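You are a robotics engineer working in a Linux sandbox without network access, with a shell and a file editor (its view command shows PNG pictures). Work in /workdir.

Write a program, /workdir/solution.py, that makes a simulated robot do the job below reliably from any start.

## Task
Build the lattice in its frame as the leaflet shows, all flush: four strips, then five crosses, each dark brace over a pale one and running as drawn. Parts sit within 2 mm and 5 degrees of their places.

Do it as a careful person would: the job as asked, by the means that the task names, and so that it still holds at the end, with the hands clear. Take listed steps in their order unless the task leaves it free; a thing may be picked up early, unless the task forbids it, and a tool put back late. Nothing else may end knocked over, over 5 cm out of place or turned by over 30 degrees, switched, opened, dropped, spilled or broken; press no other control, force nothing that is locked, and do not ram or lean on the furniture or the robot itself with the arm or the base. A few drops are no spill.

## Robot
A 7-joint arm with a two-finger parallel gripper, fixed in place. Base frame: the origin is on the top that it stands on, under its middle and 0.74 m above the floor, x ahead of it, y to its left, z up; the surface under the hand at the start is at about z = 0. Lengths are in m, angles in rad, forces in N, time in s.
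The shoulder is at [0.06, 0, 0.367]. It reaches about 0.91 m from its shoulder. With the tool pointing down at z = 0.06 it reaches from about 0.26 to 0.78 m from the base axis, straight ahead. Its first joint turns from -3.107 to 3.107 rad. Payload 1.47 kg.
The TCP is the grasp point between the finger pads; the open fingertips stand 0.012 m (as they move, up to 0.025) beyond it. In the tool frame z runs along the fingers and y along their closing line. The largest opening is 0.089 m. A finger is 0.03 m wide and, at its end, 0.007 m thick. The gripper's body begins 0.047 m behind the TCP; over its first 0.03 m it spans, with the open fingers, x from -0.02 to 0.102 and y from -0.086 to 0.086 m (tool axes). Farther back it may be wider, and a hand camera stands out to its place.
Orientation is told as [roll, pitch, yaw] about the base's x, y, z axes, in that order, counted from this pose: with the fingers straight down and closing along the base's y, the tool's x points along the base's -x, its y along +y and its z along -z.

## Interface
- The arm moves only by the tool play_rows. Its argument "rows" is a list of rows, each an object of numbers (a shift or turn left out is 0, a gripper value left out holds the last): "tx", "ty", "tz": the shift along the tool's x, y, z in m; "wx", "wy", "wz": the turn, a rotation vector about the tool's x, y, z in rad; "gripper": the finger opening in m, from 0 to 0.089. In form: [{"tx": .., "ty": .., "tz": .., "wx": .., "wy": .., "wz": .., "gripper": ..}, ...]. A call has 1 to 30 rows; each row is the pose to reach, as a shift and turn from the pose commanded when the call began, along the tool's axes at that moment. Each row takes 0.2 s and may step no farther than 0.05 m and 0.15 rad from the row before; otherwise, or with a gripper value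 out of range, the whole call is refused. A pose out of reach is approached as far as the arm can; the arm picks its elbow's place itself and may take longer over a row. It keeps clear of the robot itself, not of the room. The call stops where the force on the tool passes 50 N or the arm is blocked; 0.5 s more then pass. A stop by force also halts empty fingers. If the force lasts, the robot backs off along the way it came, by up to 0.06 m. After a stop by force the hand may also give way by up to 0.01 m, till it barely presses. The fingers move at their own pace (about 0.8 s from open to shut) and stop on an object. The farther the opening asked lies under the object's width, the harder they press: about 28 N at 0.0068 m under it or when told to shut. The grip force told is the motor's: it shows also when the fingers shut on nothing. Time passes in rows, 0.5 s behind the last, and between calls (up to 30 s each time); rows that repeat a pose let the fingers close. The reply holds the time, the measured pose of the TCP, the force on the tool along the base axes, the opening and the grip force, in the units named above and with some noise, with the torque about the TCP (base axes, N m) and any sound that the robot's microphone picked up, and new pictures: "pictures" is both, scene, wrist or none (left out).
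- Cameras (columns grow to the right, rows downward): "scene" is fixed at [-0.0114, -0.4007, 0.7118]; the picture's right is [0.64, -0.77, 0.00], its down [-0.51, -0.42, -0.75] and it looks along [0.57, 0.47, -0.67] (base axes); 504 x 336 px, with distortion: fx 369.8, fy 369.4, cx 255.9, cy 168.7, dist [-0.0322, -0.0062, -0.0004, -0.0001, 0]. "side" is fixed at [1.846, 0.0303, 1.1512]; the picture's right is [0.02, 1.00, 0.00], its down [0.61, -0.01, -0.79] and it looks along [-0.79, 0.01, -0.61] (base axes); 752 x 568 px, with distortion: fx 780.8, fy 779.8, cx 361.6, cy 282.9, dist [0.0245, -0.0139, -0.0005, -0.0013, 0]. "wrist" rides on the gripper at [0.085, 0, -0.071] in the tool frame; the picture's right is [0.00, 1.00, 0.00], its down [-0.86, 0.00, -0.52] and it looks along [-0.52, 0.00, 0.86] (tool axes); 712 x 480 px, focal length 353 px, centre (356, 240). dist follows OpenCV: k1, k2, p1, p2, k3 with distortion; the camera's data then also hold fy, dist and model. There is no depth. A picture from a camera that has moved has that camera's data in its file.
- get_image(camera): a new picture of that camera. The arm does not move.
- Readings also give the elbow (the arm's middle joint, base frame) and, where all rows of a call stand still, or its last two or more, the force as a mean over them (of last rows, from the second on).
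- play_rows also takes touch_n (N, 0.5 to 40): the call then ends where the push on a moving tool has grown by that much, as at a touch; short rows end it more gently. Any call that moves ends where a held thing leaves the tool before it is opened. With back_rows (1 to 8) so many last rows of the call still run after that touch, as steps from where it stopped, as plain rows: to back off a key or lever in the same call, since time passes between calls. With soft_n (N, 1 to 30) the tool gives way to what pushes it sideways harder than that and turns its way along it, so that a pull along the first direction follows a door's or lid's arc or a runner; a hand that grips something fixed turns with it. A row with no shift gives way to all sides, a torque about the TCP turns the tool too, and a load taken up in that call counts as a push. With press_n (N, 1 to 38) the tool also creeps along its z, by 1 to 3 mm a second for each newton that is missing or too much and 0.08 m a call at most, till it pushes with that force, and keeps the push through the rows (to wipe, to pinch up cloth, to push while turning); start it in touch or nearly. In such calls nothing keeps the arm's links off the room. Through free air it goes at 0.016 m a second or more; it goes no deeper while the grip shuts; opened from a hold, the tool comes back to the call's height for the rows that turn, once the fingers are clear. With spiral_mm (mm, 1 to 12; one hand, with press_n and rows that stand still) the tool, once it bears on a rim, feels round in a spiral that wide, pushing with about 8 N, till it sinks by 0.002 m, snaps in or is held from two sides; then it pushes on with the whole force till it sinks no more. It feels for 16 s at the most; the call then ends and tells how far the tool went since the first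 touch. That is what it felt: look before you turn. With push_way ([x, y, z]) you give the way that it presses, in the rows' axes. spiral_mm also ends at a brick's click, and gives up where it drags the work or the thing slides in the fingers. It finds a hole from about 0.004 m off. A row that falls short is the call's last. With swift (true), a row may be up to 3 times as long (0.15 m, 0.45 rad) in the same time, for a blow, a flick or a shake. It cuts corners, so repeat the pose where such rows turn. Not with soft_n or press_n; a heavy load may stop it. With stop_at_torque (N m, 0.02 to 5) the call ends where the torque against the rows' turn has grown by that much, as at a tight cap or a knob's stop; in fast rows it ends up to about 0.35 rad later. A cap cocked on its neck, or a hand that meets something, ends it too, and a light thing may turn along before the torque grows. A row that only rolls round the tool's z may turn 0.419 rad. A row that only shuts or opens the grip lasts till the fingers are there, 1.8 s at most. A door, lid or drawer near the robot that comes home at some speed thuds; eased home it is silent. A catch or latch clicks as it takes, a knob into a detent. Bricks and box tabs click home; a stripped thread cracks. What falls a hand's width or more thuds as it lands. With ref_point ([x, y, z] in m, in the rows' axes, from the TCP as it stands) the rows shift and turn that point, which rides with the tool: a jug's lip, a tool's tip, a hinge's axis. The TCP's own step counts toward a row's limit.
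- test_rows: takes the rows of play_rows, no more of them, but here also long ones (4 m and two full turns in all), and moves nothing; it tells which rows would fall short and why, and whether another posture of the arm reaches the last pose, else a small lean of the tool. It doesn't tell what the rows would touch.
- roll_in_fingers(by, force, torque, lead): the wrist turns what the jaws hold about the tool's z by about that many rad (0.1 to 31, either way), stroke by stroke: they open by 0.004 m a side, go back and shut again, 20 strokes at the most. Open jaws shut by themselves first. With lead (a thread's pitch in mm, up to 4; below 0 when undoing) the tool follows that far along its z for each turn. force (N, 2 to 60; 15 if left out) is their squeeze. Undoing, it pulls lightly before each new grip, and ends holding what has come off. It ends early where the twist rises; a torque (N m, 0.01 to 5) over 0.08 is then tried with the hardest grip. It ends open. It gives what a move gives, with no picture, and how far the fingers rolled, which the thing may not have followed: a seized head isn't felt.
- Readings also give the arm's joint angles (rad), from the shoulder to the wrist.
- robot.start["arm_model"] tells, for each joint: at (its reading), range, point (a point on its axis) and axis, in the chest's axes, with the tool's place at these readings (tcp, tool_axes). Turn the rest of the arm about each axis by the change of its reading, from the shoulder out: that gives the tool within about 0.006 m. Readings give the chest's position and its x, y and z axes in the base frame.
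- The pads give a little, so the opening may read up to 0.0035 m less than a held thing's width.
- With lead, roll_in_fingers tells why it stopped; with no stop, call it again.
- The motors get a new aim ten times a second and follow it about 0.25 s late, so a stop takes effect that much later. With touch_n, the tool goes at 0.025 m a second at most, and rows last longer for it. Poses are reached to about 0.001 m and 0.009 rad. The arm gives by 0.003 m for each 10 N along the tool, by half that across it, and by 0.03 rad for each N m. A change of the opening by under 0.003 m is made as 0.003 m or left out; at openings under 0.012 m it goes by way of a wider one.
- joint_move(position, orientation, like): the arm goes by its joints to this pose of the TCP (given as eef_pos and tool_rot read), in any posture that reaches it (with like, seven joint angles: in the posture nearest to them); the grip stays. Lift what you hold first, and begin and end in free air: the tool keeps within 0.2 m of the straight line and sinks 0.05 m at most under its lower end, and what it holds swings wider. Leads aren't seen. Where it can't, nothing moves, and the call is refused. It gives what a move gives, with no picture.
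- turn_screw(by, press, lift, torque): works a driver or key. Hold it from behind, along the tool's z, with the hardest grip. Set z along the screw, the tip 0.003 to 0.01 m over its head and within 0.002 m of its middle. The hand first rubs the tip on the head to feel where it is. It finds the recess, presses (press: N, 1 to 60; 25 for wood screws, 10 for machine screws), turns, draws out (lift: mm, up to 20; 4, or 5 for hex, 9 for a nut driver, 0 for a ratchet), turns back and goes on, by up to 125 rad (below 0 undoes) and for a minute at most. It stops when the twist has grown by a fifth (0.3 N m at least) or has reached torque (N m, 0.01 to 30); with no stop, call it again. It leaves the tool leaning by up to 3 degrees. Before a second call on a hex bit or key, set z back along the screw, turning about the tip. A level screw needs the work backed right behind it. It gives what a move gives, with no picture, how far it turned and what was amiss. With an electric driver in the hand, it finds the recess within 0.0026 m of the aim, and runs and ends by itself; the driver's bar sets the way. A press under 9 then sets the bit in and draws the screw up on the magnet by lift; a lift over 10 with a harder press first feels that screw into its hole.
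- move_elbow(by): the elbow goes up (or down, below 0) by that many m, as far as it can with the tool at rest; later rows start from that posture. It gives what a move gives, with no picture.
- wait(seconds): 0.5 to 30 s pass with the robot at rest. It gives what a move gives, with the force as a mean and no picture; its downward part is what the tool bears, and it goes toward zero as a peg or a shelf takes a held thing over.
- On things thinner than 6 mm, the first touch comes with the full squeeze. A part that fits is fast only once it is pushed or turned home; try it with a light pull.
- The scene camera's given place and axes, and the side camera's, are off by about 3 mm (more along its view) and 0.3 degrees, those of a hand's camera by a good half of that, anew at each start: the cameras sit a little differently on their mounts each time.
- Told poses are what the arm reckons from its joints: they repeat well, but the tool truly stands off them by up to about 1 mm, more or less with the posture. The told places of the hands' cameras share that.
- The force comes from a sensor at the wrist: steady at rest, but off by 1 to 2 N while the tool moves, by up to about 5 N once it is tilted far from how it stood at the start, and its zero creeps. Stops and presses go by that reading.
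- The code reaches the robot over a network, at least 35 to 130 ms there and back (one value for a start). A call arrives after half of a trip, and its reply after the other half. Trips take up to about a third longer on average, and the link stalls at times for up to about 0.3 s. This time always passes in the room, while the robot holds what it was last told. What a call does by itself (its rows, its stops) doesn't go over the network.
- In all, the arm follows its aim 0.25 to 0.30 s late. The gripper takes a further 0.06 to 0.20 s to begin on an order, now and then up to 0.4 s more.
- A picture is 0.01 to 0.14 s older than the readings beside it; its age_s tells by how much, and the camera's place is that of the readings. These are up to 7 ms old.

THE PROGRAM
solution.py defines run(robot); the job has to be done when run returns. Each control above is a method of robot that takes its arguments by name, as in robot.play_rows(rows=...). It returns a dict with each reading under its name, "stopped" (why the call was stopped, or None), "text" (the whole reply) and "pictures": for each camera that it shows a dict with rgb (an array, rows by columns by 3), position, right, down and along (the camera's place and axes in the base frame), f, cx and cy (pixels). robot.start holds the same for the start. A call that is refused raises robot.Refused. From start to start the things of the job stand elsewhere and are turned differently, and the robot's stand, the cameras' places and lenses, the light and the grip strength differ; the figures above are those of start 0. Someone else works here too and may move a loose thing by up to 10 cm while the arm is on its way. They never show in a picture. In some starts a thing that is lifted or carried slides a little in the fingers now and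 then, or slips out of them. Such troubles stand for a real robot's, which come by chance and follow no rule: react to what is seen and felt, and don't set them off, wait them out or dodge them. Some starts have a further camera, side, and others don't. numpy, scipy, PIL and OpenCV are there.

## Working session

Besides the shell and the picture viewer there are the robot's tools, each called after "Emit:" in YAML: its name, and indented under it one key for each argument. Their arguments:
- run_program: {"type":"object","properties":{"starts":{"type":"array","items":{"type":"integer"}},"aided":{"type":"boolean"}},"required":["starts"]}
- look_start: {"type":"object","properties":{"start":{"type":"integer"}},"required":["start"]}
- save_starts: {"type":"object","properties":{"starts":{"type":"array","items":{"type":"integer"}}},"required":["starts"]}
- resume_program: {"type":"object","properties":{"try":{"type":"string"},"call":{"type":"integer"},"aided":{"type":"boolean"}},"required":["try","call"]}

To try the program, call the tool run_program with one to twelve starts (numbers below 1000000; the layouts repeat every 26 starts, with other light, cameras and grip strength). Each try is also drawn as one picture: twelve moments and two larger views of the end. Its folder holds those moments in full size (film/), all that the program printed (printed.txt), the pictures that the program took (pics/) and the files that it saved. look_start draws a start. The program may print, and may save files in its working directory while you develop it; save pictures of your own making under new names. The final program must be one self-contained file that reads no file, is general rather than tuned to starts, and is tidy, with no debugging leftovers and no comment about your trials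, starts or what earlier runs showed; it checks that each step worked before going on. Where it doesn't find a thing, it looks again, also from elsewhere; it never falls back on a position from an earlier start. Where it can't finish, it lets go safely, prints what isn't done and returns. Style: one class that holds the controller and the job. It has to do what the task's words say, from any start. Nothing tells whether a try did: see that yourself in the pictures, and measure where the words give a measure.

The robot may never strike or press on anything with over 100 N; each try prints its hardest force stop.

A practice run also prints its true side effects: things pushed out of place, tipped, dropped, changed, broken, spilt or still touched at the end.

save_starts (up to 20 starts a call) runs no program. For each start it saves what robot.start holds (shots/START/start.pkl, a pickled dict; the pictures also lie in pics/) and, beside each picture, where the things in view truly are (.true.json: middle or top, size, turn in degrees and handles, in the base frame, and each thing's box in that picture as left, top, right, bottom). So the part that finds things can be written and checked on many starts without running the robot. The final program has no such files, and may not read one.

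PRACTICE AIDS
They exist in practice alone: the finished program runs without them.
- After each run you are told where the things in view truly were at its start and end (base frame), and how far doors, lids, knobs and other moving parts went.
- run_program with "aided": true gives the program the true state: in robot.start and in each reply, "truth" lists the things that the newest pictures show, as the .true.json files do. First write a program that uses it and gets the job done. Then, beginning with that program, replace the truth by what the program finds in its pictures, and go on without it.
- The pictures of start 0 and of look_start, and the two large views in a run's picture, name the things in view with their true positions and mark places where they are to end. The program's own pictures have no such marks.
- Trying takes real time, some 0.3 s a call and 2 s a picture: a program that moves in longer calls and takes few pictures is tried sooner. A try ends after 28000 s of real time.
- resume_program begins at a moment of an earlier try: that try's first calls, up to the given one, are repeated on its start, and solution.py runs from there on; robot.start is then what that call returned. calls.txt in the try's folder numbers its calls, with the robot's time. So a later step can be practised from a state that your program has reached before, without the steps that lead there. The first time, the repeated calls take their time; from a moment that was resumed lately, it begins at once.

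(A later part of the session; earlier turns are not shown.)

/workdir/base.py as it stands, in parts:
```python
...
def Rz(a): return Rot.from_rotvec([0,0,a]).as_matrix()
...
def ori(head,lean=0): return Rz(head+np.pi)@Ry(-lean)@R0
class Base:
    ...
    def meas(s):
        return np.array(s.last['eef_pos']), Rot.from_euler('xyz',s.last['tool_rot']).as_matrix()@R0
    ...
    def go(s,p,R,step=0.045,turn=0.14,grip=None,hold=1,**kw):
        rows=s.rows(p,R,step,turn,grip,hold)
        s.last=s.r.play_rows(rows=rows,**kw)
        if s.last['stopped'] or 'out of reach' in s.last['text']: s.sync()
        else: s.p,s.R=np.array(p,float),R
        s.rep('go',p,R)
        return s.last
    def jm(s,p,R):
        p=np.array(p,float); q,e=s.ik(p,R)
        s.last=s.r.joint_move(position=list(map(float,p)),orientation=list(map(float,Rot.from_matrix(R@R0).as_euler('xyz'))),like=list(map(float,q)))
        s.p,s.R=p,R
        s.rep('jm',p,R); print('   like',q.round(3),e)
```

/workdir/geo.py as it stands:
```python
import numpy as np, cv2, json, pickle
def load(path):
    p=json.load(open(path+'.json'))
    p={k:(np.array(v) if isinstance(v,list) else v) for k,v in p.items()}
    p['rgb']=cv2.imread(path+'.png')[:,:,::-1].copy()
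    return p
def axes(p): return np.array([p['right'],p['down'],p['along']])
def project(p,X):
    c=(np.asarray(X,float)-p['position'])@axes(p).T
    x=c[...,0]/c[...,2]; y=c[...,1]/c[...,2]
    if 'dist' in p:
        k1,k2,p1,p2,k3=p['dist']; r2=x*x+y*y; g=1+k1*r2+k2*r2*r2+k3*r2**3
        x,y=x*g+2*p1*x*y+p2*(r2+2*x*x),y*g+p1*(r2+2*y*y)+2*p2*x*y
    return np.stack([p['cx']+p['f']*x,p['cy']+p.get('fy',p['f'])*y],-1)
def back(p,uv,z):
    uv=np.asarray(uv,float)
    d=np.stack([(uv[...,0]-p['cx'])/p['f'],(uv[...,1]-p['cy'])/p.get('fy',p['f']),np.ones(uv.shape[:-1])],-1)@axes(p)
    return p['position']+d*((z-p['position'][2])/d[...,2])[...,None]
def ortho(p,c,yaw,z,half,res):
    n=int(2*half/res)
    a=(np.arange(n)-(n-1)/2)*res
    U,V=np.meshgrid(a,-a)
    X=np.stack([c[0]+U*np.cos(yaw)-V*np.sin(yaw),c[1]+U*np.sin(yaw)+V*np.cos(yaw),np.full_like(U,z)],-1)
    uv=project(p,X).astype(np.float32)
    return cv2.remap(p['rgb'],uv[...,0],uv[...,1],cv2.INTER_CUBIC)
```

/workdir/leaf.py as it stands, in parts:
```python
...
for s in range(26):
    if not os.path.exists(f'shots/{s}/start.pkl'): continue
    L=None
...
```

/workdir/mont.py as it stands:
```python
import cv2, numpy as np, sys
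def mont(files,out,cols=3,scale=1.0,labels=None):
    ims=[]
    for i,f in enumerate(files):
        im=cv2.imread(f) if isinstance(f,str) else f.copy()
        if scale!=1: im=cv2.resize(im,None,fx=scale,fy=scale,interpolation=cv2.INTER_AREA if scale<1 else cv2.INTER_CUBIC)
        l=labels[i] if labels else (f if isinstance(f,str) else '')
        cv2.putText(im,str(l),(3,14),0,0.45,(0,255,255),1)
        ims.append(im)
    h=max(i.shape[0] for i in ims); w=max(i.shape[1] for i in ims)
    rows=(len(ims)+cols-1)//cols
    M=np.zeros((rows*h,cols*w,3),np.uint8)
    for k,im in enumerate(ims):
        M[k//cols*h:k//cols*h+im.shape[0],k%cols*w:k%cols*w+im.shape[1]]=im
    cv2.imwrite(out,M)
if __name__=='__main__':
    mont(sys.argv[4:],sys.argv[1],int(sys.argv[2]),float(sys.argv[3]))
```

```bash
cd /workdir; d=$(ls -d runs/*_start0 | tail -1); sed -E 's/\("joints allow[^)]*\)//; s/ q \[[^]]*\]//' $d/printed.txt | cut -c1-230;  python3 mont.py v/a.png 3 1 $(ls $d/pics/*wrist.png | tail -9)
```

```text
go [0.5  0.1  0.35] err [ 0.3 -0.2 -0.2] [ 0.002 -0.    -0.004] F [-0.2, 0.0, -0.2] g 0.0888 0.0 t 1.6 []
jm [0.48 0.1  0.3 ] err [ 0.3  0.2 -0.2] [-0.001   0.0017 -0.0024] F [-0.1, 0.1, 0.0] g 0.0888 0.1 t 7.1 []
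   like [ 0.234 -0.094  0.     2.227 -0.     1.008  1.281] 2.837530388118502e-16
go [0.4915 0.102  0.08  ] err [ 0.1 -0.2 -0.4] [ 0.0028 -0.     -0.0001] F [-0.3, 0.4, 0.1] g 0.0179 0.0 t 10.8 []
go [0.4917 0.102  0.08  ] err [-0.1  0.  -0.2] [ 0.0014 -0.0014 -0.0021] F [-0.4, 0.2, 0.1] g 0.0179 0.0 t 11.8 []
go [0.4919 0.102  0.08  ] err [-0.3  0.  -0.2] [ 0.0028 -0.     -0.0021] F [-0.4, 0.1, 0.1] g 0.0179 0.0 t 12.8 []
go [0.4921 0.102  0.08  ] err [-0.5  0.  -0.2] [ 0.0028 -0.     -0.0021] F [-0.3, 0.0, 0.2] g 0.0179 0.1 t 13.9 []
go [0.4923 0.102  0.08  ] err [-0.7  0.  -0.2] [ 0.0028 -0.     -0.0021] F [-0.3, 0.2, 0.0] g 0.0179 0.1 t 14.9 []
go [0.4925 0.102  0.08  ] err [-0.9  0.  -0.2] [ 0.0028 -0.     -0.0021] F [-0.4, 0.1, 0.2] g 0.0179 0.1 t 16.0 []
go [0.4927 0.102  0.08  ] err [-1.1  0.  -0.2] [ 0.0028 -0.     -0.0021] F [-0.3, 0.1, 0.1] g 0.0179 0.1 t 17.0 []
go [0.4925 0.102  0.08  ] err [-0.9  0.  -0.2] [ 0.0028 -0.     -0.0021] F [-0.4, 0.1, 0.2] g 0.0179 0.1 t 18.0 []
go [0.4923 0.102  0.08  ] err [-0.7  0.  -0.2] [ 0.0028 -0.     -0.0021] F [-0.5, 0.2, 0.1] g 0.0179 0.0 t 19.1 []
go [0.4921 0.102  0.08  ] err [-0.5  0.  -0.2] [ 0.0028 -0.     -0.0021] F [-0.3, 0.1, 0.2] g 0.0179 0.1 t 20.1 []
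go [0.4919 0.102  0.08  ] err [-0.3  0.  -0.2] [ 0.0028 -0.     -0.0021] F [-0.4, 0.1, 0.2] g 0.0179 0.0 t 21.3 []
go [0.4917 0.102  0.08  ] err [-0.1  0.  -0.2] [ 0.0028 -0.     -0.0021] F [-0.5, 0.1, 0.1] g 0.0179 0.1 t 22.3 []
go [0.4915 0.102  0.08  ] err [ 0.1  0.  -0.2] [ 0.0028 -0.     -0.0021] F [-0.4, 0.2, 0.1] g 0.0179 0.1 t 23.4 []
go [0.4915 0.1022 0.08  ] err [ 0.1 -0.2 -0.2] [ 0.0028 -0.     -0.0021] F [-0.6, 0.1, 0.1] g 0.0179 0.1 t 24.4 []
go [0.4915 0.1024 0.08  ] err [ 0.1 -0.4 -0.2] [ 0.0028 -0.     -0.0021] F [-0.2, 0.0, 0.1] g 0.0179 0.1 t 25.5 []
go [0.4915 0.1026 0.08  ] err [ 0.1 -0.6 -0.2] [ 0.0028 -0.     -0.0021] F [-0.2, 0.0, 0.1] g 0.0179 0.1 t 26.6 []
go [0.4915 0.1028 0.08  ] err [ 0.1 -0.8 -0.2] [ 0.0028 -0.     -0.0021] F [-0.3, 0.1, 0.1] g 0.0179 0.0 t 27.6 []
go [0.4915 0.103  0.08  ] err [ 0.1 -1.  -0.2] [ 0.0028 -0.     -0.0021] F [-0.4, 0.0, 0.1] g 0.0179 0.1 t 28.7 []
go [0.4915 0.1032 0.08  ] err [-0.6 -0.4 -0.4] [ 0.0028 -0.     -0.0021] F [-0.3, 0.2, -0.1] g 0.0179 0.1 t 29.7 []
go [0.4915 0.103  0.08  ] err [-0.5 -0.2 -0.4] [ 0.0028 -0.     -0.0021] F [-0.3, 0.0, -0.1] g 0.0179 0.1 t 30.7 []
go [0.4915 0.1028 0.08  ] err [-0.5  0.  -0.4] [ 0.0028 -0.     -0.0021] F [-0.3, 0.3, -0.2] g 0.0179 0.0 t 31.8 []
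go [0.4915 0.1026 0.08  ] err [-0.5  0.2 -0.4] [ 0.0028 -0.     -0.0021] F [-0.3, 0.0, -0.1] g 0.0179 0.0 t 32.8 []
go [0.4915 0.1024 0.08  ] err [ 0.5 -0.4 -0.5] [ 0.0028 -0.     -0.0021] F [-0.2, 0.0, -0.1] g 0.0179 0.1 t 33.9 []
go [0.4915 0.1022 0.08  ] err [ 0.4 -0.2 -0.5] [ 0.0028 -0.     -0.0021] F [-0.2, 0.2, 0.0] g 0.0179 0.3 t 34.9 []
go [0.4915 0.102  0.08  ] err [ 0.4  0.  -0.5] [ 0.0028 -0.     -0.0021] F [-0.1, 0.1, -0.2] g 0.0179 0.0 t 36.0 []
go [0.4915 0.102  0.08  ] err [ 0.4  0.  -0.5] [ 0.0028 -0.     -0.0021] F [-0.1, 0.0, -0.2] g 0.0179 0.0 t 37.0 [('mean force', [-0.12, 0.05, -0.2]), ]
     cam [0.5514 0.1623 0.1503] head 44.878 -0.0006 -0.857
go [0.4915 0.102  0.08  ] err [ 0.4  0.  -0.5] [ 0.0028 -0.     -0.0041] F [-0.1, 0.0, -0.2] g 0.0179 0.0 t 38.0 []
     cam [0.5514 0.1623 0.1503] head 44.883 -0.0005 -0.857
go [0.4915 0.102  0.08  ] err [ 0.4  0.  -0.5] [ 0.0028 -0.     -0.0061] F [-0.2, -0.1, -0.1] g 0.0179 0.2 t 39.1 []
     cam [0.5514 0.1623 0.1503] head 44.878 -0.0005 -0.857
go [0.4915 0.102  0.08  ] err [ 0.4  0.  -0.6] [0.0028 0.     0.0009] F [-0.1, 0.1, -0.3] g 0.0179 0.1 t 40.1 []
     cam [0.551  0.1627 0.1502] head 45.369 -0.0005 -0.857
go [0.4915 0.102  0.08  ] err [ 0.4  0.  -0.5] [ 0.0028  0.     -0.0011] F [-0.1, 0.2, -0.2] g 0.0179 0.0 t 41.2 []
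     cam [0.5509 0.1628 0.1502] head 45.369 -0.0004 -0.857
go [0.4915 0.102  0.08  ] err [ 0.4  0.  -0.6] [0.0028 0.     0.0009] F [0.1, -0.1, -0.1] g 0.0179 0.2 t 42.2 []
     cam [0.5509 0.1628 0.1502] head 45.369 -0.0004 -0.857
go [0.4915 0.102  0.08  ] err [ 0.4  0.  -0.5] [0.0028 0.     0.0029] F [-0.1, 0.3, -0.2] g 0.0179 0.2 t 43.3 []
     cam [0.551  0.1627 0.1502] head 45.369 -0.0004 -0.857
go [0.4915 0.102  0.08  ] err [ 0.4  0.1 -0.6] [ 0.0028 -0.     -0.0021] F [-0.3, 0.2, -0.4] g 0.0179 0.0 t 44.4 []
     cam [0.5516 0.1624 0.1503] head 44.895 -0.0006 -0.8569
go [0.4915 0.102  0.08  ] err [ 0.4  0.  -0.6] [ 0.0028 -0.     -0.0011] F [0.0, 0.0, -0.4] g 0.0179 0.1 t 45.4 []
     cam [0.5517 0.1623 0.1503] head 44.878 -0.0005 -0.8569
wait [0.4915 0.102  0.08  ] err [ 0.4  0.  -0.6] [ 0.0028 -0.     -0.0011] F [0.0, 0.1, -0.4] g 0.0179 0.0 t 48.0 [('mean force', [-0.06, 0.07, -0.27])]
go [ 0.4073 -0.0973  0.083 ] err [-0.3  0.4  0.5] [ 0.0005 -0.0019 -0.0021] F [0.2, 0.3, -0.4] g 0.0179 0.0 t 50.5 []
     cam [ 0.3863 -0.0144  0.1536] head 103.769 0.0017 -0.8555
go [ 0.4073 -0.0973  0.043 ] err [-0.4  0.  -0.1] [ 0.0005 -0.0019 -0.0021] F [-0.3, 0.4, 0.1] g 0.0179 0.0 t 51.8 []
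     cam [ 0.3862 -0.0148  0.1134] head 103.781 0.0014 -0.8558
go [ 0.4073 -0.0973  0.043 ] err [-0.5  0.  -0.1] [ 0.0005 -0.0019 -0.0021] F [-0.2, 0.4, 0.1] g 0.006 26.9 t 53.0 [('mean force', [-0.36, 0.44, 0.23]), ]
     cam [ 0.3861 -0.0148  0.1134] head 103.781 0.0014 -0.8557
go [ 0.4073 -0.0973  0.083 ] err [-0.9  0.1 -0.2] [ 0.0005 -0.0019 -0.0021] F [-0.2, 0.1, -0.2] g 0.006 26.9 t 54.3 []
     cam [ 0.3858 -0.0145  0.1531] head 103.769 0.0019 -0.8559
go [0.4696 0.124  0.083 ] err [-0.1  0.6  0.1] [-0.0014 -0.0014 -0.0001] F [-0.1, 0.0, -0.2] g 0.006 27.1 t 56.8 []
go [0.4696 0.124  0.07  ] err [0.1 0.2 0.2] [-0.0014 -0.0014 -0.0001] F [-0.1, 0.2, -0.3] g 0.006 27.4 t 57.8 []
     cam [0.5295 0.1847 0.1405] head 44.984 0.0019 -0.8562
go [0.4696 0.124  0.045 ] err [0.6 0.2 1.9] [-0.0014 -0.0014 -0.0001] F [-1.5, -0.4, 4.8] g 0.006 27.0 t 60.0 []
     cam [0.53   0.1841 0.1174] head 44.959 0.0018 -0.8562
go [0.4696 0.124  0.045 ] err [0.4 0.1 1.8] [-0.0014 -0.0014 -0.0001] F [-0.4, -0.1, -0.1] g 0.016 0.0 t 61.5 [('mean force', [-0.3, 0.01, 0.08]), ]
go [0.4696 0.124  0.085 ] err [-0.3  0.2  0.3] [-0.     -0.0028 -0.0001] F [-0.2, 0.1, -0.3] g 0.016 0.1 t 62.5 []
go [0.4696 0.124  0.085 ] err [-0.3  0.2  0.1] [-0.0014 -0.0014 -0.0001] F [-0.2, 0.3, -0.2] g 0.0 22.8 t 63.8 [('mean force', [-0.12, 0.19, -0.08]), ]
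go [0.4696 0.124  0.045 ] err [ 0.6  0.2 11.3] [-0.0014 -0.0014 -0.0001] F [-0.1, 0.2, 0.1] g 0.0 22.1 t 66.9 [('stopped', "stopped in row 12: the force on the tool changed by as much as was asked; the commanded pose now lies on t
go [0.4702 0.1242 0.0963] err [-0.6 -0.3  0.8] [ 0.0014 -0.0014  0.    ] F [-0.3, 0.2, -0.2] g 0.0 22.7 t 67.9 []
```

View /workdir/v/a.png

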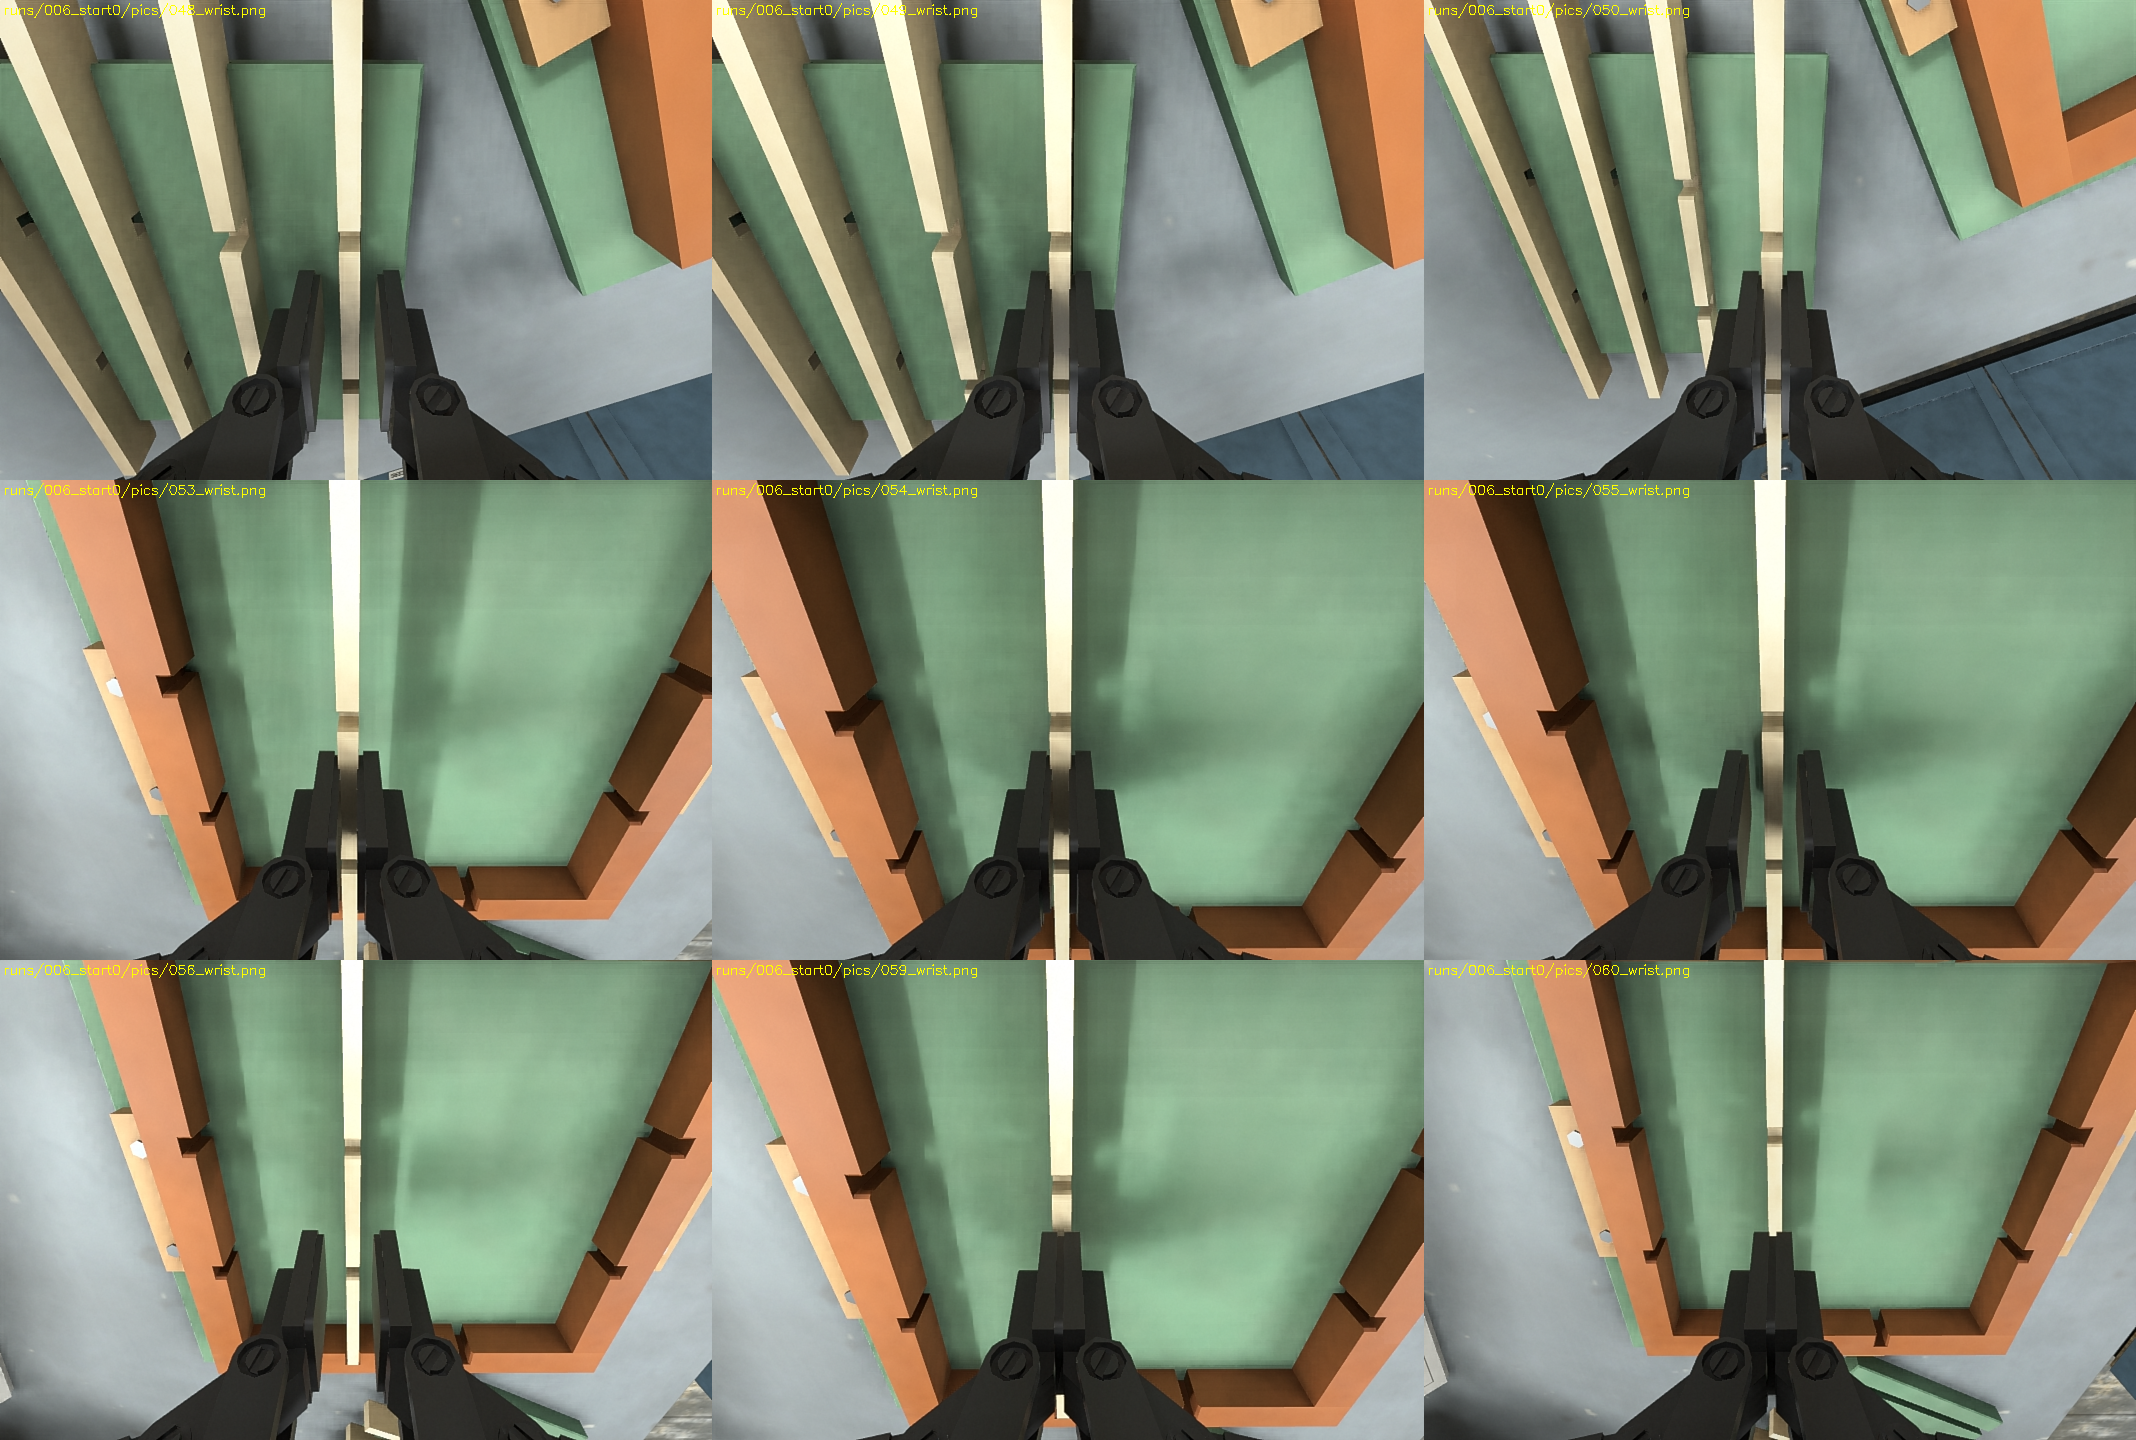

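```bash
cd /workdir; d=$(ls -d runs/*_start0 | tail -1); grep -v cam $d/printed.txt | sed -E 's/\("joints allow[^)]*\)//; s/ F .* q / /' | cut -c1-150 | sed -n '4,6p;20,42p'; grep stopped $d/printed.txt | cut -c150-500; cat $d/calls.txt | tail -5
```

```text
go [0.4915 0.102  0.08  ] err [ 0.1 -0.2 -0.4] [ 0.0028 -0.     -0.0001] [0.122, 0.417, 0.098, 2.339, -0.099, 0.389, -0.482] t 10.8 []
go [0.4917 0.102  0.08  ] err [-0.1  0.  -0.2] [ 0.0014 -0.0014 -0.0021] [0.124, 0.417, 0.098, 2.339, -0.098, 0.389, -0.48] t 11.8 []
go [0.4919 0.102  0.08  ] err [-0.3  0.  -0.2] [ 0.0028 -0.     -0.0021] [0.124, 0.417, 0.098, 2.339, -0.098, 0.389, -0.48] t 12.8 []
go [0.4915 0.1028 0.08  ] err [ 0.1 -0.8 -0.2] [ 0.0028 -0.     -0.0021] [0.124, 0.417, 0.098, 2.339, -0.098, 0.389, -0.48] t 27.6 []
go [0.4915 0.103  0.08  ] err [ 0.1 -1.  -0.2] [ 0.0028 -0.     -0.0021] [0.124, 0.417, 0.098, 2.339, -0.098, 0.389, -0.48] t 28.7 []
go [0.4915 0.1032 0.08  ] err [-0.6 -0.4 -0.4] [ 0.0028 -0.     -0.0021] [0.126, 0.415, 0.098, 2.34, -0.098, 0.387, -0.476] t 29.7 []
go [0.4915 0.103  0.08  ] err [-0.5 -0.2 -0.4] [ 0.0028 -0.     -0.0021] [0.126, 0.415, 0.098, 2.34, -0.098, 0.387, -0.478] t 30.7 []
go [0.4915 0.1028 0.08  ] err [-0.5  0.  -0.4] [ 0.0028 -0.     -0.0021] [0.126, 0.415, 0.098, 2.34, -0.098, 0.387, -0.478] t 31.8 []
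go [0.4915 0.1026 0.08  ] err [-0.5  0.2 -0.4] [ 0.0028 -0.     -0.0021] [0.126, 0.415, 0.098, 2.34, -0.098, 0.387, -0.478] t 32.8 []
go [0.4915 0.1024 0.08  ] err [ 0.5 -0.4 -0.5] [ 0.0028 -0.     -0.0021] [0.124, 0.417, 0.098, 2.339, -0.098, 0.387, -0.48] t 33.9 []
go [0.4915 0.1022 0.08  ] err [ 0.4 -0.2 -0.5] [ 0.0028 -0.     -0.0021] [0.124, 0.417, 0.098, 2.339, -0.098, 0.387, -0.48] t 34.9 []
go [0.4915 0.102  0.08  ] err [ 0.4  0.  -0.5] [ 0.0028 -0.     -0.0021] [0.124, 0.417, 0.098, 2.339, -0.098, 0.387, -0.48] t 36.0 []
go [0.4915 0.102  0.08  ] err [ 0.4  0.  -0.5] [ 0.0028 -0.     -0.0021] [0.124, 0.417, 0.098, 2.339, -0.098, 0.387, -0.48] t 37.0 [('mean force', [-0
go [0.4915 0.102  0.08  ] err [ 0.4  0.  -0.5] [ 0.0028 -0.     -0.0041] [0.124, 0.417, 0.098, 2.339, -0.098, 0.387, -0.48] t 38.0 []
go [0.4915 0.102  0.08  ] err [ 0.4  0.  -0.5] [ 0.0028 -0.     -0.0061] [0.124, 0.417, 0.098, 2.339, -0.098, 0.387, -0.48] t 39.1 []
go [0.4915 0.102  0.08  ] err [ 0.4  0.  -0.6] [0.0028 0.     0.0009] [0.12, 0.417, 0.099, 2.339, -0.099, 0.387, -0.487] t 40.1 []
go [0.4915 0.102  0.08  ] err [ 0.4  0.  -0.5] [ 0.0028  0.     -0.0011] [0.122, 0.417, 0.099, 2.339, -0.099, 0.387, -0.487] t 41.2 []
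go [0.4915 0.102  0.08  ] err [ 0.4  0.  -0.6] [0.0028 0.     0.0009] [0.122, 0.417, 0.099, 2.339, -0.099, 0.387, -0.487] t 42.2 []
go [0.4915 0.102  0.08  ] err [ 0.4  0.  -0.5] [0.0028 0.     0.0029] [0.122, 0.417, 0.099, 2.339, -0.099, 0.387, -0.487] t 43.3 []
go [0.4915 0.102  0.08  ] err [ 0.4  0.1 -0.6] [ 0.0028 -0.     -0.0021] [0.124, 0.417, 0.098, 2.339, -0.098, 0.387, -0.48] t 44.4 []
go [0.4915 0.102  0.08  ] err [ 0.4  0.  -0.6] [ 0.0028 -0.     -0.0011] [0.124, 0.417, 0.098, 2.339, -0.098, 0.387, -0.48] t 45.4 []
wait [0.4915 0.102  0.08  ] err [ 0.4  0.  -0.6] [ 0.0028 -0.     -0.0011] [0.124, 0.417, 0.098, 2.339, -0.098, 0.387, -0.48] t 48.0 [('mean force', [
go [ 0.4073 -0.0973  0.083 ] err [-0.3  0.4  0.5] [ 0.0005 -0.0019 -0.0021] [-0.574, 0.244, 0.257, 2.635, -0.227, 0.274, -1.916] t 50.5 []
go [ 0.4073 -0.0973  0.043 ] err [-0.4  0.  -0.1] [ 0.0005 -0.0019 -0.0021] [-0.482, 0.398, 0.136, 2.602, -0.346, 0.152, -1.826] t 51.8 []
go [ 0.4073 -0.0973  0.043 ] err [-0.5  0.  -0.1] [ 0.0005 -0.0019 -0.0021] [-0.482, 0.398, 0.134, 2.602, -0.346, 0.152, -1.826] t 53.0 [('mean force'
go [ 0.4073 -0.0973  0.083 ] err [-0.9  0.1 -0.2] [ 0.0005 -0.0019 -0.0021] [-0.592, 0.246, 0.269, 2.637, -0.239, 0.272, -1.909] t 54.3 []
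-0.363] t 66.9 [('stopped', "stopped in row 12: the force on the tool changed by as much as was asked; the commanded pose now lies on the row's line, as far along as the tool got"), ("joints allow a turn about the tool's z of", [4.363, -3.316]), ('stopped in row 12', "the force on the tool changed by as much as was asked; the commanded pose now lies
45 61.5 s play_rows
46 62.5 s play_rows
47 63.8 s play_rows
48 66.9 s play_rows
49 67.9 s play_rows
```

```bash
cd /workdir; cat base.py - > solution.py <<'E'
def run(robot):
    b=Base(robot); d=np.radians
    b.go([0.5,0.1,0.35],ori(np.pi))
    b.jm([0.48,0.1,0.3],ori(d(-60)))
    R=ori(d(30)); p=np.array([0.4915,0.102,0.08])
    b.go(p,R,grip=0.018)
    b.rep=lambda *a:None
    def show(tag,v):
        m,M=b.meas(); print(tag,round(v,2),((m-p)*1e3).round(1),(Rot.from_matrix(M@R.T).as_rotvec()*1e3).round(1))
    for k in range(14):
        b.go(p+[0,0,.005],R); b.go(p+[k*2e-4,0,0],R); show('Ax',k*.2)
    for k in range(10):
        b.go(p+[0,.005,0],R); b.go(p+[0,k*2e-4,0],R,hold=3); show('Ay',k*.2)
    for k in range(12):
        b.go(p+[0,0,.005],Rz(.03)@R); b.go(p,Rz(k*.0015)@R); show('Byaw',k*1.5)
    b.go(p,R)
    for k in list(range(14))+list(range(14,-1,-1)):
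        b.go(p+[k*3e-4,0,0],R); show('Cx',k*.3)
    for k in range(8):
        b.go(p+[k*2e-4,0,0],R,touch_n=20); show('Dx',k*.2)
    for k in range(8):
        b.go(p+[0,k*2e-4,0],R,soft_n=20); show('Ey',k*.2)
    for k in range(8):
        b.jm(p+[k*2e-4,0,0],R); show('Jx',k*.2)
E
```

```text
(no output)
```

Emit:
run_program:
  starts: [0]
  aided: true

```text
start 0: the program ran to its end; ended at 145 s after 129 calls; force stops 0; side effects: none; picture: runs/007_start0/film.png
truly, at the start (base frame, m): long lattice strip middle [0.407, -0.097, 0.018], turned 104.0 degrees; long lattice strip middle [0.374, -0.105, 0.018], turned 104.0 degrees; short lattice strip middle [0.341, -0.113, 0.018], turned 104.0 degrees; short lattice strip middle [0.308, -0.122, 0.018], turned 104.0 degrees; pale brace middle [0.653, 0.234, 0.018], turned 124.0 degrees; pale brace middle [0.681, 0.253, 0.018], turned 124.0 degrees; pale brace middle [0.709, 0.272, 0.018], turned 124.0 degrees; pale brace middle [0.737, 0.291, 0.018], turned 124.0 degrees; pale brace middle [0.766, 0.311, 0.018], turned 124.0 degrees; dark brace middle [0.591, 0.325, 0.018], turned 124.0 degrees; dark brace middle [0.619, 0.344, 0.018], turned 124.0 degrees; dark brace middle [0.647, 0.363, 0.018], turned 124.0 degrees; dark brace middle [0.676, 0.382, 0.018], turned 124.0 degrees; dark brace middle [0.704, 0.402, 0.018], turned 124.0 degrees; leaflet middle [0.303, 0.364, 0.133], turned 30.0 degrees; brace rack middle [0.678, 0.318, 0.007], turned 34.0 degrees
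truly, at the end (base frame, m): long lattice strip middle [0.407, -0.097, 0.018], turned 104.0 degrees; long lattice strip middle [0.374, -0.105, 0.018], turned 104.0 degrees; short lattice strip middle [0.341, -0.113, 0.018], turned 104.0 degrees; short lattice strip middle [0.308, -0.122, 0.018], turned 104.0 degrees; pale brace middle [0.653, 0.234, 0.018], turned 124.0 degrees; pale brace middle [0.681, 0.253, 0.018], turned 124.0 degrees; pale brace middle [0.709, 0.272, 0.018], turned 124.0 degrees; pale brace middle [0.737, 0.291, 0.018], turned 124.0 degrees; pale brace middle [0.766, 0.311, 0.018], turned 124.0 degrees; dark brace middle [0.591, 0.325, 0.018], turned 124.0 degrees; dark brace middle [0.619, 0.344, 0.018], turned 124.0 degrees; dark brace middle [0.647, 0.363, 0.018], turned 124.0 degrees; dark brace middle [0.676, 0.382, 0.018], turned 124.0 degrees; dark brace middle [0.704, 0.402, 0.018], turned 124.0 degrees; strip rack middle [0.358, -0.109, 0.007], turned 14.0 degrees; brace rack middle [0.678, 0.318, 0.007], turned 34.0 degrees
[1.5 0.1 0.2] [-0.5  0.9 -0. ]
Cx 2.4 [ 3.1 -0.3  0. ] [-0.5  0.9 -0. ]
Cx 2.7 [ 3.1 -0.2  0.1] [-0.5  0.9 -0. ]
Cx 3.0 [ 3.1 -0.2  0.1] [-0.5  0.9 -0. ]
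Cx 3.3 [ 3.1 -0.2  0.1] [-0.5  0.9 -0. ]
Cx 3.6 [4.5 0.  0.1] [-0.5  0.9 -0. ]
Cx 3.9 [4.5 0.  0.1] [-0.5  0.9 -0. ]
Cx 4.2 [4.5 0.  0.1] [-0.5  0.9 -0. ]
Cx 3.9 [4.5 0.  0.1] [-0.5  0.9 -0. ]
Cx 3.6 [4.5 0.  0.1] [-0.5  0.9 -0. ]
Cx 3.3 [4.5 0.  0.1] [-0.5  0.9 -0. ]
Cx 3.0 [ 3.1  0.2 -0.2] [-0.5  0.9 -0. ]
Cx 2.7 [ 3.1  0.2 -0.2] [-0.5  0.9 -0. ]
Cx 2.4 [ 3.1  0.2 -0.2] [-0.5  0.9 -0. ]
Cx 2.1 [ 3.1  0.2 -0.2] [-0.5  0.9 -0. ]
Cx 1.8 [1.8 0.3 0.1] [-0.5  0.9 -0. ]
Cx 1.5 [1.8 0.3 0.1] [-0.5  0.9 -0. ]
Cx 1.2 [1.8 0.3 0.1] [-0.5  0.9 -0. ]
Cx 0.9 [ 0.9 -0.7 -0.1] [-0.5  0.9 -0. ]
Cx 0.6 [ 1.1 -0.6  0. ] [-0.5  0.9 -0. ]
Cx 0.3 [ 1.1 -0.6  0. ] [-0.5  0.9 -0. ]
Cx 0.0 [ 0.3  0.4 -0.2] [-0.5  0.9 -0. ]
Dx 0.0 [ 0.3  0.3 -0.2] [-0.5  0.9 -0. ]
Dx 0.2 [ 0.3  0.4 -0.2] [-0.5  0.9 -0. ]
Dx 0.4 [ 0.3  0.3 -0.2] [-0.5  0.9 -0. ]
Dx 0.6 [ 0.3  0.4 -0.2] [-0.5  0.9 -0. ]
Dx 0.8 [ 0.9 -0.5 -0.3] [-0.5  0.9 -0. ]
Dx 1.0 [ 0.8 -0.4 -0.3] [-0.5  0.9 -0. ]
Dx 1.2 [ 1.8  0.1 -0.1] [-0.5  0.9 -0. ]
Dx 1.4 [ 1.7  0.  -0.1] [-0.5  0.9 -0. ]
Ey 0.0 [ 0.3  0.7 -0.1] [-0.5  0.9 -0. ]
Ey 0.2 [ 0.4  0.7 -0.1] [-0.5  0.9 -0. ]
Ey 0.4 [ 0.4  0.7 -0.1] [-0.5  0.9 -0. ]
Ey 0.6 [ 0.4  0.7 -0.1] [-0.5  0.9 -0. ]
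Ey 0.8 [ 0.4  0.7 -0.1] [-0.5  0.9 -0. ]
Ey 1.0 [-0.3  1.4 -0.3] [-0.5  0.9 -0. ]
Ey 1.2 [-0.2  1.3 -0.3] [-0.5  0.9 -0. ]
Ey 1.4 [ 0.5  1.9 -0.2] [-0.5  0.9 -0. ]
   like [ 0.232  0.414  0.     2.339 -0.     0.389 -0.291] 4.69116442545246e-16
Jx 0.0 [ 0.2  0.1 -0.3] [-0.5  0.9 -0. ]
   like [ 0.232  0.414  0.     2.338 -0.     0.389 -0.291] 2.3139244377327653e-16
Jx 0.2 [ 0.3  0.2 -0.3] [-0.5  0.9 -0. ]
   like [ 0.232  0.415  0.     2.338 -0.     0.389 -0.292] 2.2368027816340453e-16
Jx 0.4 [ 0.2  0.2 -0.3] [-0.5  0.9 -0. ]
   like [ 0.232  0.415  0.     2.337 -0.     0.39  -0.292] 2.9115527665456933e-16
Jx 0.6 [ 0.2  0.2 -0.3] [-0.5  0.9 -0. ]
   like [ 0.232  0.415  0.     2.336 -0.     0.39  -0.292] 3.962554924368812e-16
Jx 0.8 [ 1.  -0.5  0. ] [-0.5  0.9 -0. ]
   like [ 0.232  0.416  0.     2.335 -0.     0.39  -0.292] 2.093070654049168e-16
Jx 1.0 [ 0.9 -0.5 -0.2] [-0.5  0.9 -0. ]
   like [ 0.232  0.416  0.     2.335 -0.     0.391 -0.292] 2.0480033689784934e-16
Jx 1.2 [ 0.9 -0.5 -0.1] [-0.5  0.9 -0. ]
   like [ 0.232  0.417  0.     2.334 -0.     0.391 -0.292] 5.408409786499416e-16
Jx 1.4 [ 1.7  0.4 -0.4] [-0.5  0.9 -0. ]
```

```bash
cd /workdir; d=$(ls -d runs/*_start0 | tail -1); grep -v like $d/printed.txt | tail -n +4 | tr -s ' ' | paste - - | expand -t 55
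```

```text
Ax 0.0 [ 0.3 -0.3 -0.2] [-1.5 2.6 2. ]                 Ax 0.2 [ 0.4 -0.1 0.2] [-1.5 2.6 2. ]
Ax 0.4 [0.6 0.1 0. ] [-1.5 2.6 2. ]                    Ax 0.6 [0.8 0.1 0.3] [-1.5 2.6 2. ]
Ax 0.8 [ 0.7 -0.1 0.1] [-1.5 2.6 2. ]                  Ax 1.0 [0.5 0.1 0. ] [-1.5 2.6 2. ]
Ax 1.2 [1.7 0.4 0.4] [-1.5 2.6 2. ]                    Ax 1.4 [ 1.3 0. -0.2] [-1.5 2.6 2. ]
Ax 1.6 [1.7 0. 0.2] [-1.5 2.6 2. ]                     Ax 1.8 [ 1.5 -0.1 0.3] [-1.5 2.6 2. ]
Ax 2.0 [2.6 0. 0.1] [-1.5 2.6 2. ]                     Ax 2.2 [ 2.2 -0.1 -0.3] [-1.5 2.6 2. ]
Ax 2.4 [ 2.3 0.2 -0.2] [-1.5 2.6 2. ]                  Ax 2.6 [2.8 0.2 0.2] [-1.5 2.6 2. ]
Ay 0.0 [ 0.2 -0.3 0.1] [-1.5 2.6 2. ]                  Ay 0.2 [ 0.2 0.4 -0.2] [-1.5 2.6 2. ]
Ay 0.4 [ 0. 0.7 -0.3] [-1.5 2.6 2. ]                   Ay 0.6 [ 0.4 1.1 -0.2] [-1.5 2.6 2. ]
Ay 0.8 [-0.7 0.6 -0.4] [-1.5 2.6 2. ]                  Ay 1.0 [ 0.6 0.7 -0.4] [-1.5 2.6 2. ]
Ay 1.2 [ 0. 1.6 -0.4] [-1.5 2.6 2. ]                   Ay 1.4 [ 0. 1.8 -0.4] [-1.5 2.6 2. ]
Ay 1.6 [-0.2 2. -0.1] [-1.5 2.6 2. ]                   Ay 1.8 [-0.3 1.6 -0.5] [-1.5 2.6 2. ]
Byaw 0.0 [ 0.2 -0.1 0. ] [-2.5 4.3 2. ]                Byaw 1.5 [0.3 0.1 0.1] [-2. 3.5 2. ]
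Byaw 3.0 [-0.3 0. 0.1] [-2. 3.5 -0. ]                  Byaw 4.5 [0.2 0.1 0.6] [-2. 3.5 5. ]
Byaw 6.0 [ 0.3 0.3 -0.3] [-1.5 2.6 9. ]                Byaw 7.5 [-0.8 0. 0. ] [-1. 1.7 7. ]
Byaw 9.0 [ 0.2 0.1 -0.2] [-0.5 0.9 9. ]                Byaw 10.5 [0.4 0.4 0. ] [-1. 1.7 9. ]
Byaw 12.0 [0.4 0. 0.1] [-1. 1.7 14. ]                  Byaw 13.5 [ 0. -0.1 -0.1] [-1. 1.7 14. ]
Byaw 15.0 [0.2 0.4 0. ] [-0.5 0.9 14. ]                Byaw 16.5 [-0.5 -0.4 0.2] [-1. 1.7 17. ]
Cx 0.0 [0.4 0.2 0.2] [-0.5 0.9 -0. ]                   Cx 0.3 [0.4 0.3 0.2] [-0.5 0.9 -0. ]
Cx 0.6 [0.4 0.2 0.2] [-0.5 0.9 -0. ]                   Cx 0.9 [ 1. -0.3 0. ] [-0.5 0.9 -0. ]
Cx 1.2 [1.5 0.2 0.2] [-0.5 0.9 -0. ]                   Cx 1.5 [1.5 0.1 0.2] [-0.5 0.9 -0. ]
Cx 1.8 [1.5 0.1 0.2] [-0.5 0.9 -0. ]                   Cx 2.1 [1.5 0.1 0.2] [-0.5 0.9 -0. ]
Cx 2.4 [ 3.1 -0.3 0. ] [-0.5 0.9 -0. ]                 Cx 2.7 [ 3.1 -0.2 0.1] [-0.5 0.9 -0. ]
Cx 3.0 [ 3.1 -0.2 0.1] [-0.5 0.9 -0. ]                 Cx 3.3 [ 3.1 -0.2 0.1] [-0.5 0.9 -0. ]
Cx 3.6 [4.5 0. 0.1] [-0.5 0.9 -0. ]                    Cx 3.9 [4.5 0. 0.1] [-0.5 0.9 -0. ]
Cx 4.2 [4.5 0. 0.1] [-0.5 0.9 -0. ]                    Cx 3.9 [4.5 0. 0.1] [-0.5 0.9 -0. ]
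Cx 3.6 [4.5 0. 0.1] [-0.5 0.9 -0. ]                    Cx 3.3 [4.5 0. 0.1] [-0.5 0.9 -0. ]
Cx 3.0 [ 3.1 0.2 -0.2] [-0.5 0.9 -0. ]                 Cx 2.7 [ 3.1 0.2 -0.2] [-0.5 0.9 -0. ]
Cx 2.4 [ 3.1 0.2 -0.2] [-0.5 0.9 -0. ]                 Cx 2.1 [ 3.1 0.2 -0.2] [-0.5 0.9 -0. ]
Cx 1.8 [1.8 0.3 0.1] [-0.5 0.9 -0. ]                   Cx 1.5 [1.8 0.3 0.1] [-0.5 0.9 -0. ]
Cx 1.2 [1.8 0.3 0.1] [-0.5 0.9 -0. ]                   Cx 0.9 [ 0.9 -0.7 -0.1] [-0.5 0.9 -0. ]
Cx 0.6 [ 1.1 -0.6 0. ] [-0.5 0.9 -0. ]                 Cx 0.3 [ 1.1 -0.6 0. ] [-0.5 0.9 -0. ]
Cx 0.0 [ 0.3 0.4 -0.2] [-0.5 0.9 -0. ]                 Dx 0.0 [ 0.3 0.3 -0.2] [-0.5 0.9 -0. ]
Dx 0.2 [ 0.3 0.4 -0.2] [-0.5 0.9 -0. ]                 Dx 0.4 [ 0.3 0.3 -0.2] [-0.5 0.9 -0. ]
Dx 0.6 [ 0.3 0.4 -0.2] [-0.5 0.9 -0. ]                 Dx 0.8 [ 0.9 -0.5 -0.3] [-0.5 0.9 -0. ]
Dx 1.0 [ 0.8 -0.4 -0.3] [-0.5 0.9 -0. ]                Dx 1.2 [ 1.8 0.1 -0.1] [-0.5 0.9 -0. ]
Dx 1.4 [ 1.7 0. -0.1] [-0.5 0.9 -0. ]                  Ey 0.0 [ 0.3 0.7 -0.1] [-0.5 0.9 -0. ]
Ey 0.2 [ 0.4 0.7 -0.1] [-0.5 0.9 -0. ]                 Ey 0.4 [ 0.4 0.7 -0.1] [-0.5 0.9 -0. ]
Ey 0.6 [ 0.4 0.7 -0.1] [-0.5 0.9 -0. ]                 Ey 0.8 [ 0.4 0.7 -0.1] [-0.5 0.9 -0. ]
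Ey 1.0 [-0.3 1.4 -0.3] [-0.5 0.9 -0. ]                 Ey 1.2 [-0.2 1.3 -0.3] [-0.5 0.9 -0. ]
Ey 1.4 [ 0.5 1.9 -0.2] [-0.5 0.9 -0. ]                 Jx 0.0 [ 0.2 0.1 -0.3] [-0.5 0.9 -0. ]
Jx 0.2 [ 0.3 0.2 -0.3] [-0.5 0.9 -0. ]                 Jx 0.4 [ 0.2 0.2 -0.3] [-0.5 0.9 -0. ]
Jx 0.6 [ 0.2 0.2 -0.3] [-0.5 0.9 -0. ]                 Jx 0.8 [ 1. -0.5 0. ] [-0.5 0.9 -0. ]
Jx 1.0 [ 0.9 -0.5 -0.2] [-0.5 0.9 -0. ]                Jx 1.2 [ 0.9 -0.5 -0.1] [-0.5 0.9 -0. ]
Jx 1.4 [ 1.7 0.4 -0.4] [-0.5 0.9 -0. ]                 
```

```bash
cd /workdir; cat > t.py <<'E'
from geo import *
from mont import mont
ims=[]
def grid(im,half,res,c):
    im=im[:,:,::-1].copy(); n=im.shape[0]
    for v in np.arange(-.3,.51,.1):
        k=int(round((v-c[0])/res+(n-1)/2)); cv2.line(im,(k,0),(k,n),(0,255,255),1); cv2.putText(im,f'{v:.1f}',(k,n-5),0,.4,(0,0,255))
        k=int(round(-(v-c[1])/res+(n-1)/2)); cv2.line(im,(0,k),(n,k),(0,255,255),1); cv2.putText(im,f'{v:.1f}',(0,k),0,.4,(0,0,255))
    return im
for s,c in((25,'side'),(8,'side'),(9,'scene'),(6,'scene')):
    ims.append(grid(ortho(load(f'shots/{s}/pics/000_{c}'),(0.03,0.03),0,.10,.25,.0011),.25,.0011,(0.03,0.03)))
# hand outline, on vertical planes through the tool axis
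for s,c,ax in((12,'side',0),(4,'side',0),(9,'side',1),(7,'side',1)):
    st=pickle.load(open(f'shots/{s}/start.pkl','rb')); p=load(f'shots/{s}/pics/000_{c}'); t=np.array(st['eef_pos'])
    a=np.arange(-.2,.2,.4/454); U,V=np.meshgrid(a,-a+.1); X=np.zeros(U.shape+(3,))+t; X[...,ax]+=U*(-1 if ax==0 else 1); X[...,2]+=V
    uv=project(p,X).astype(np.float32); ims.append(grid(cv2.remap(p['rgb'],uv[...,0],uv[...,1],cv2.INTER_CUBIC),.2,.4/454,(0,.1)))
mont(ims,'v/a.png',4,1,['']*8)
E
python3 t.py
```

```text
(no output)
```

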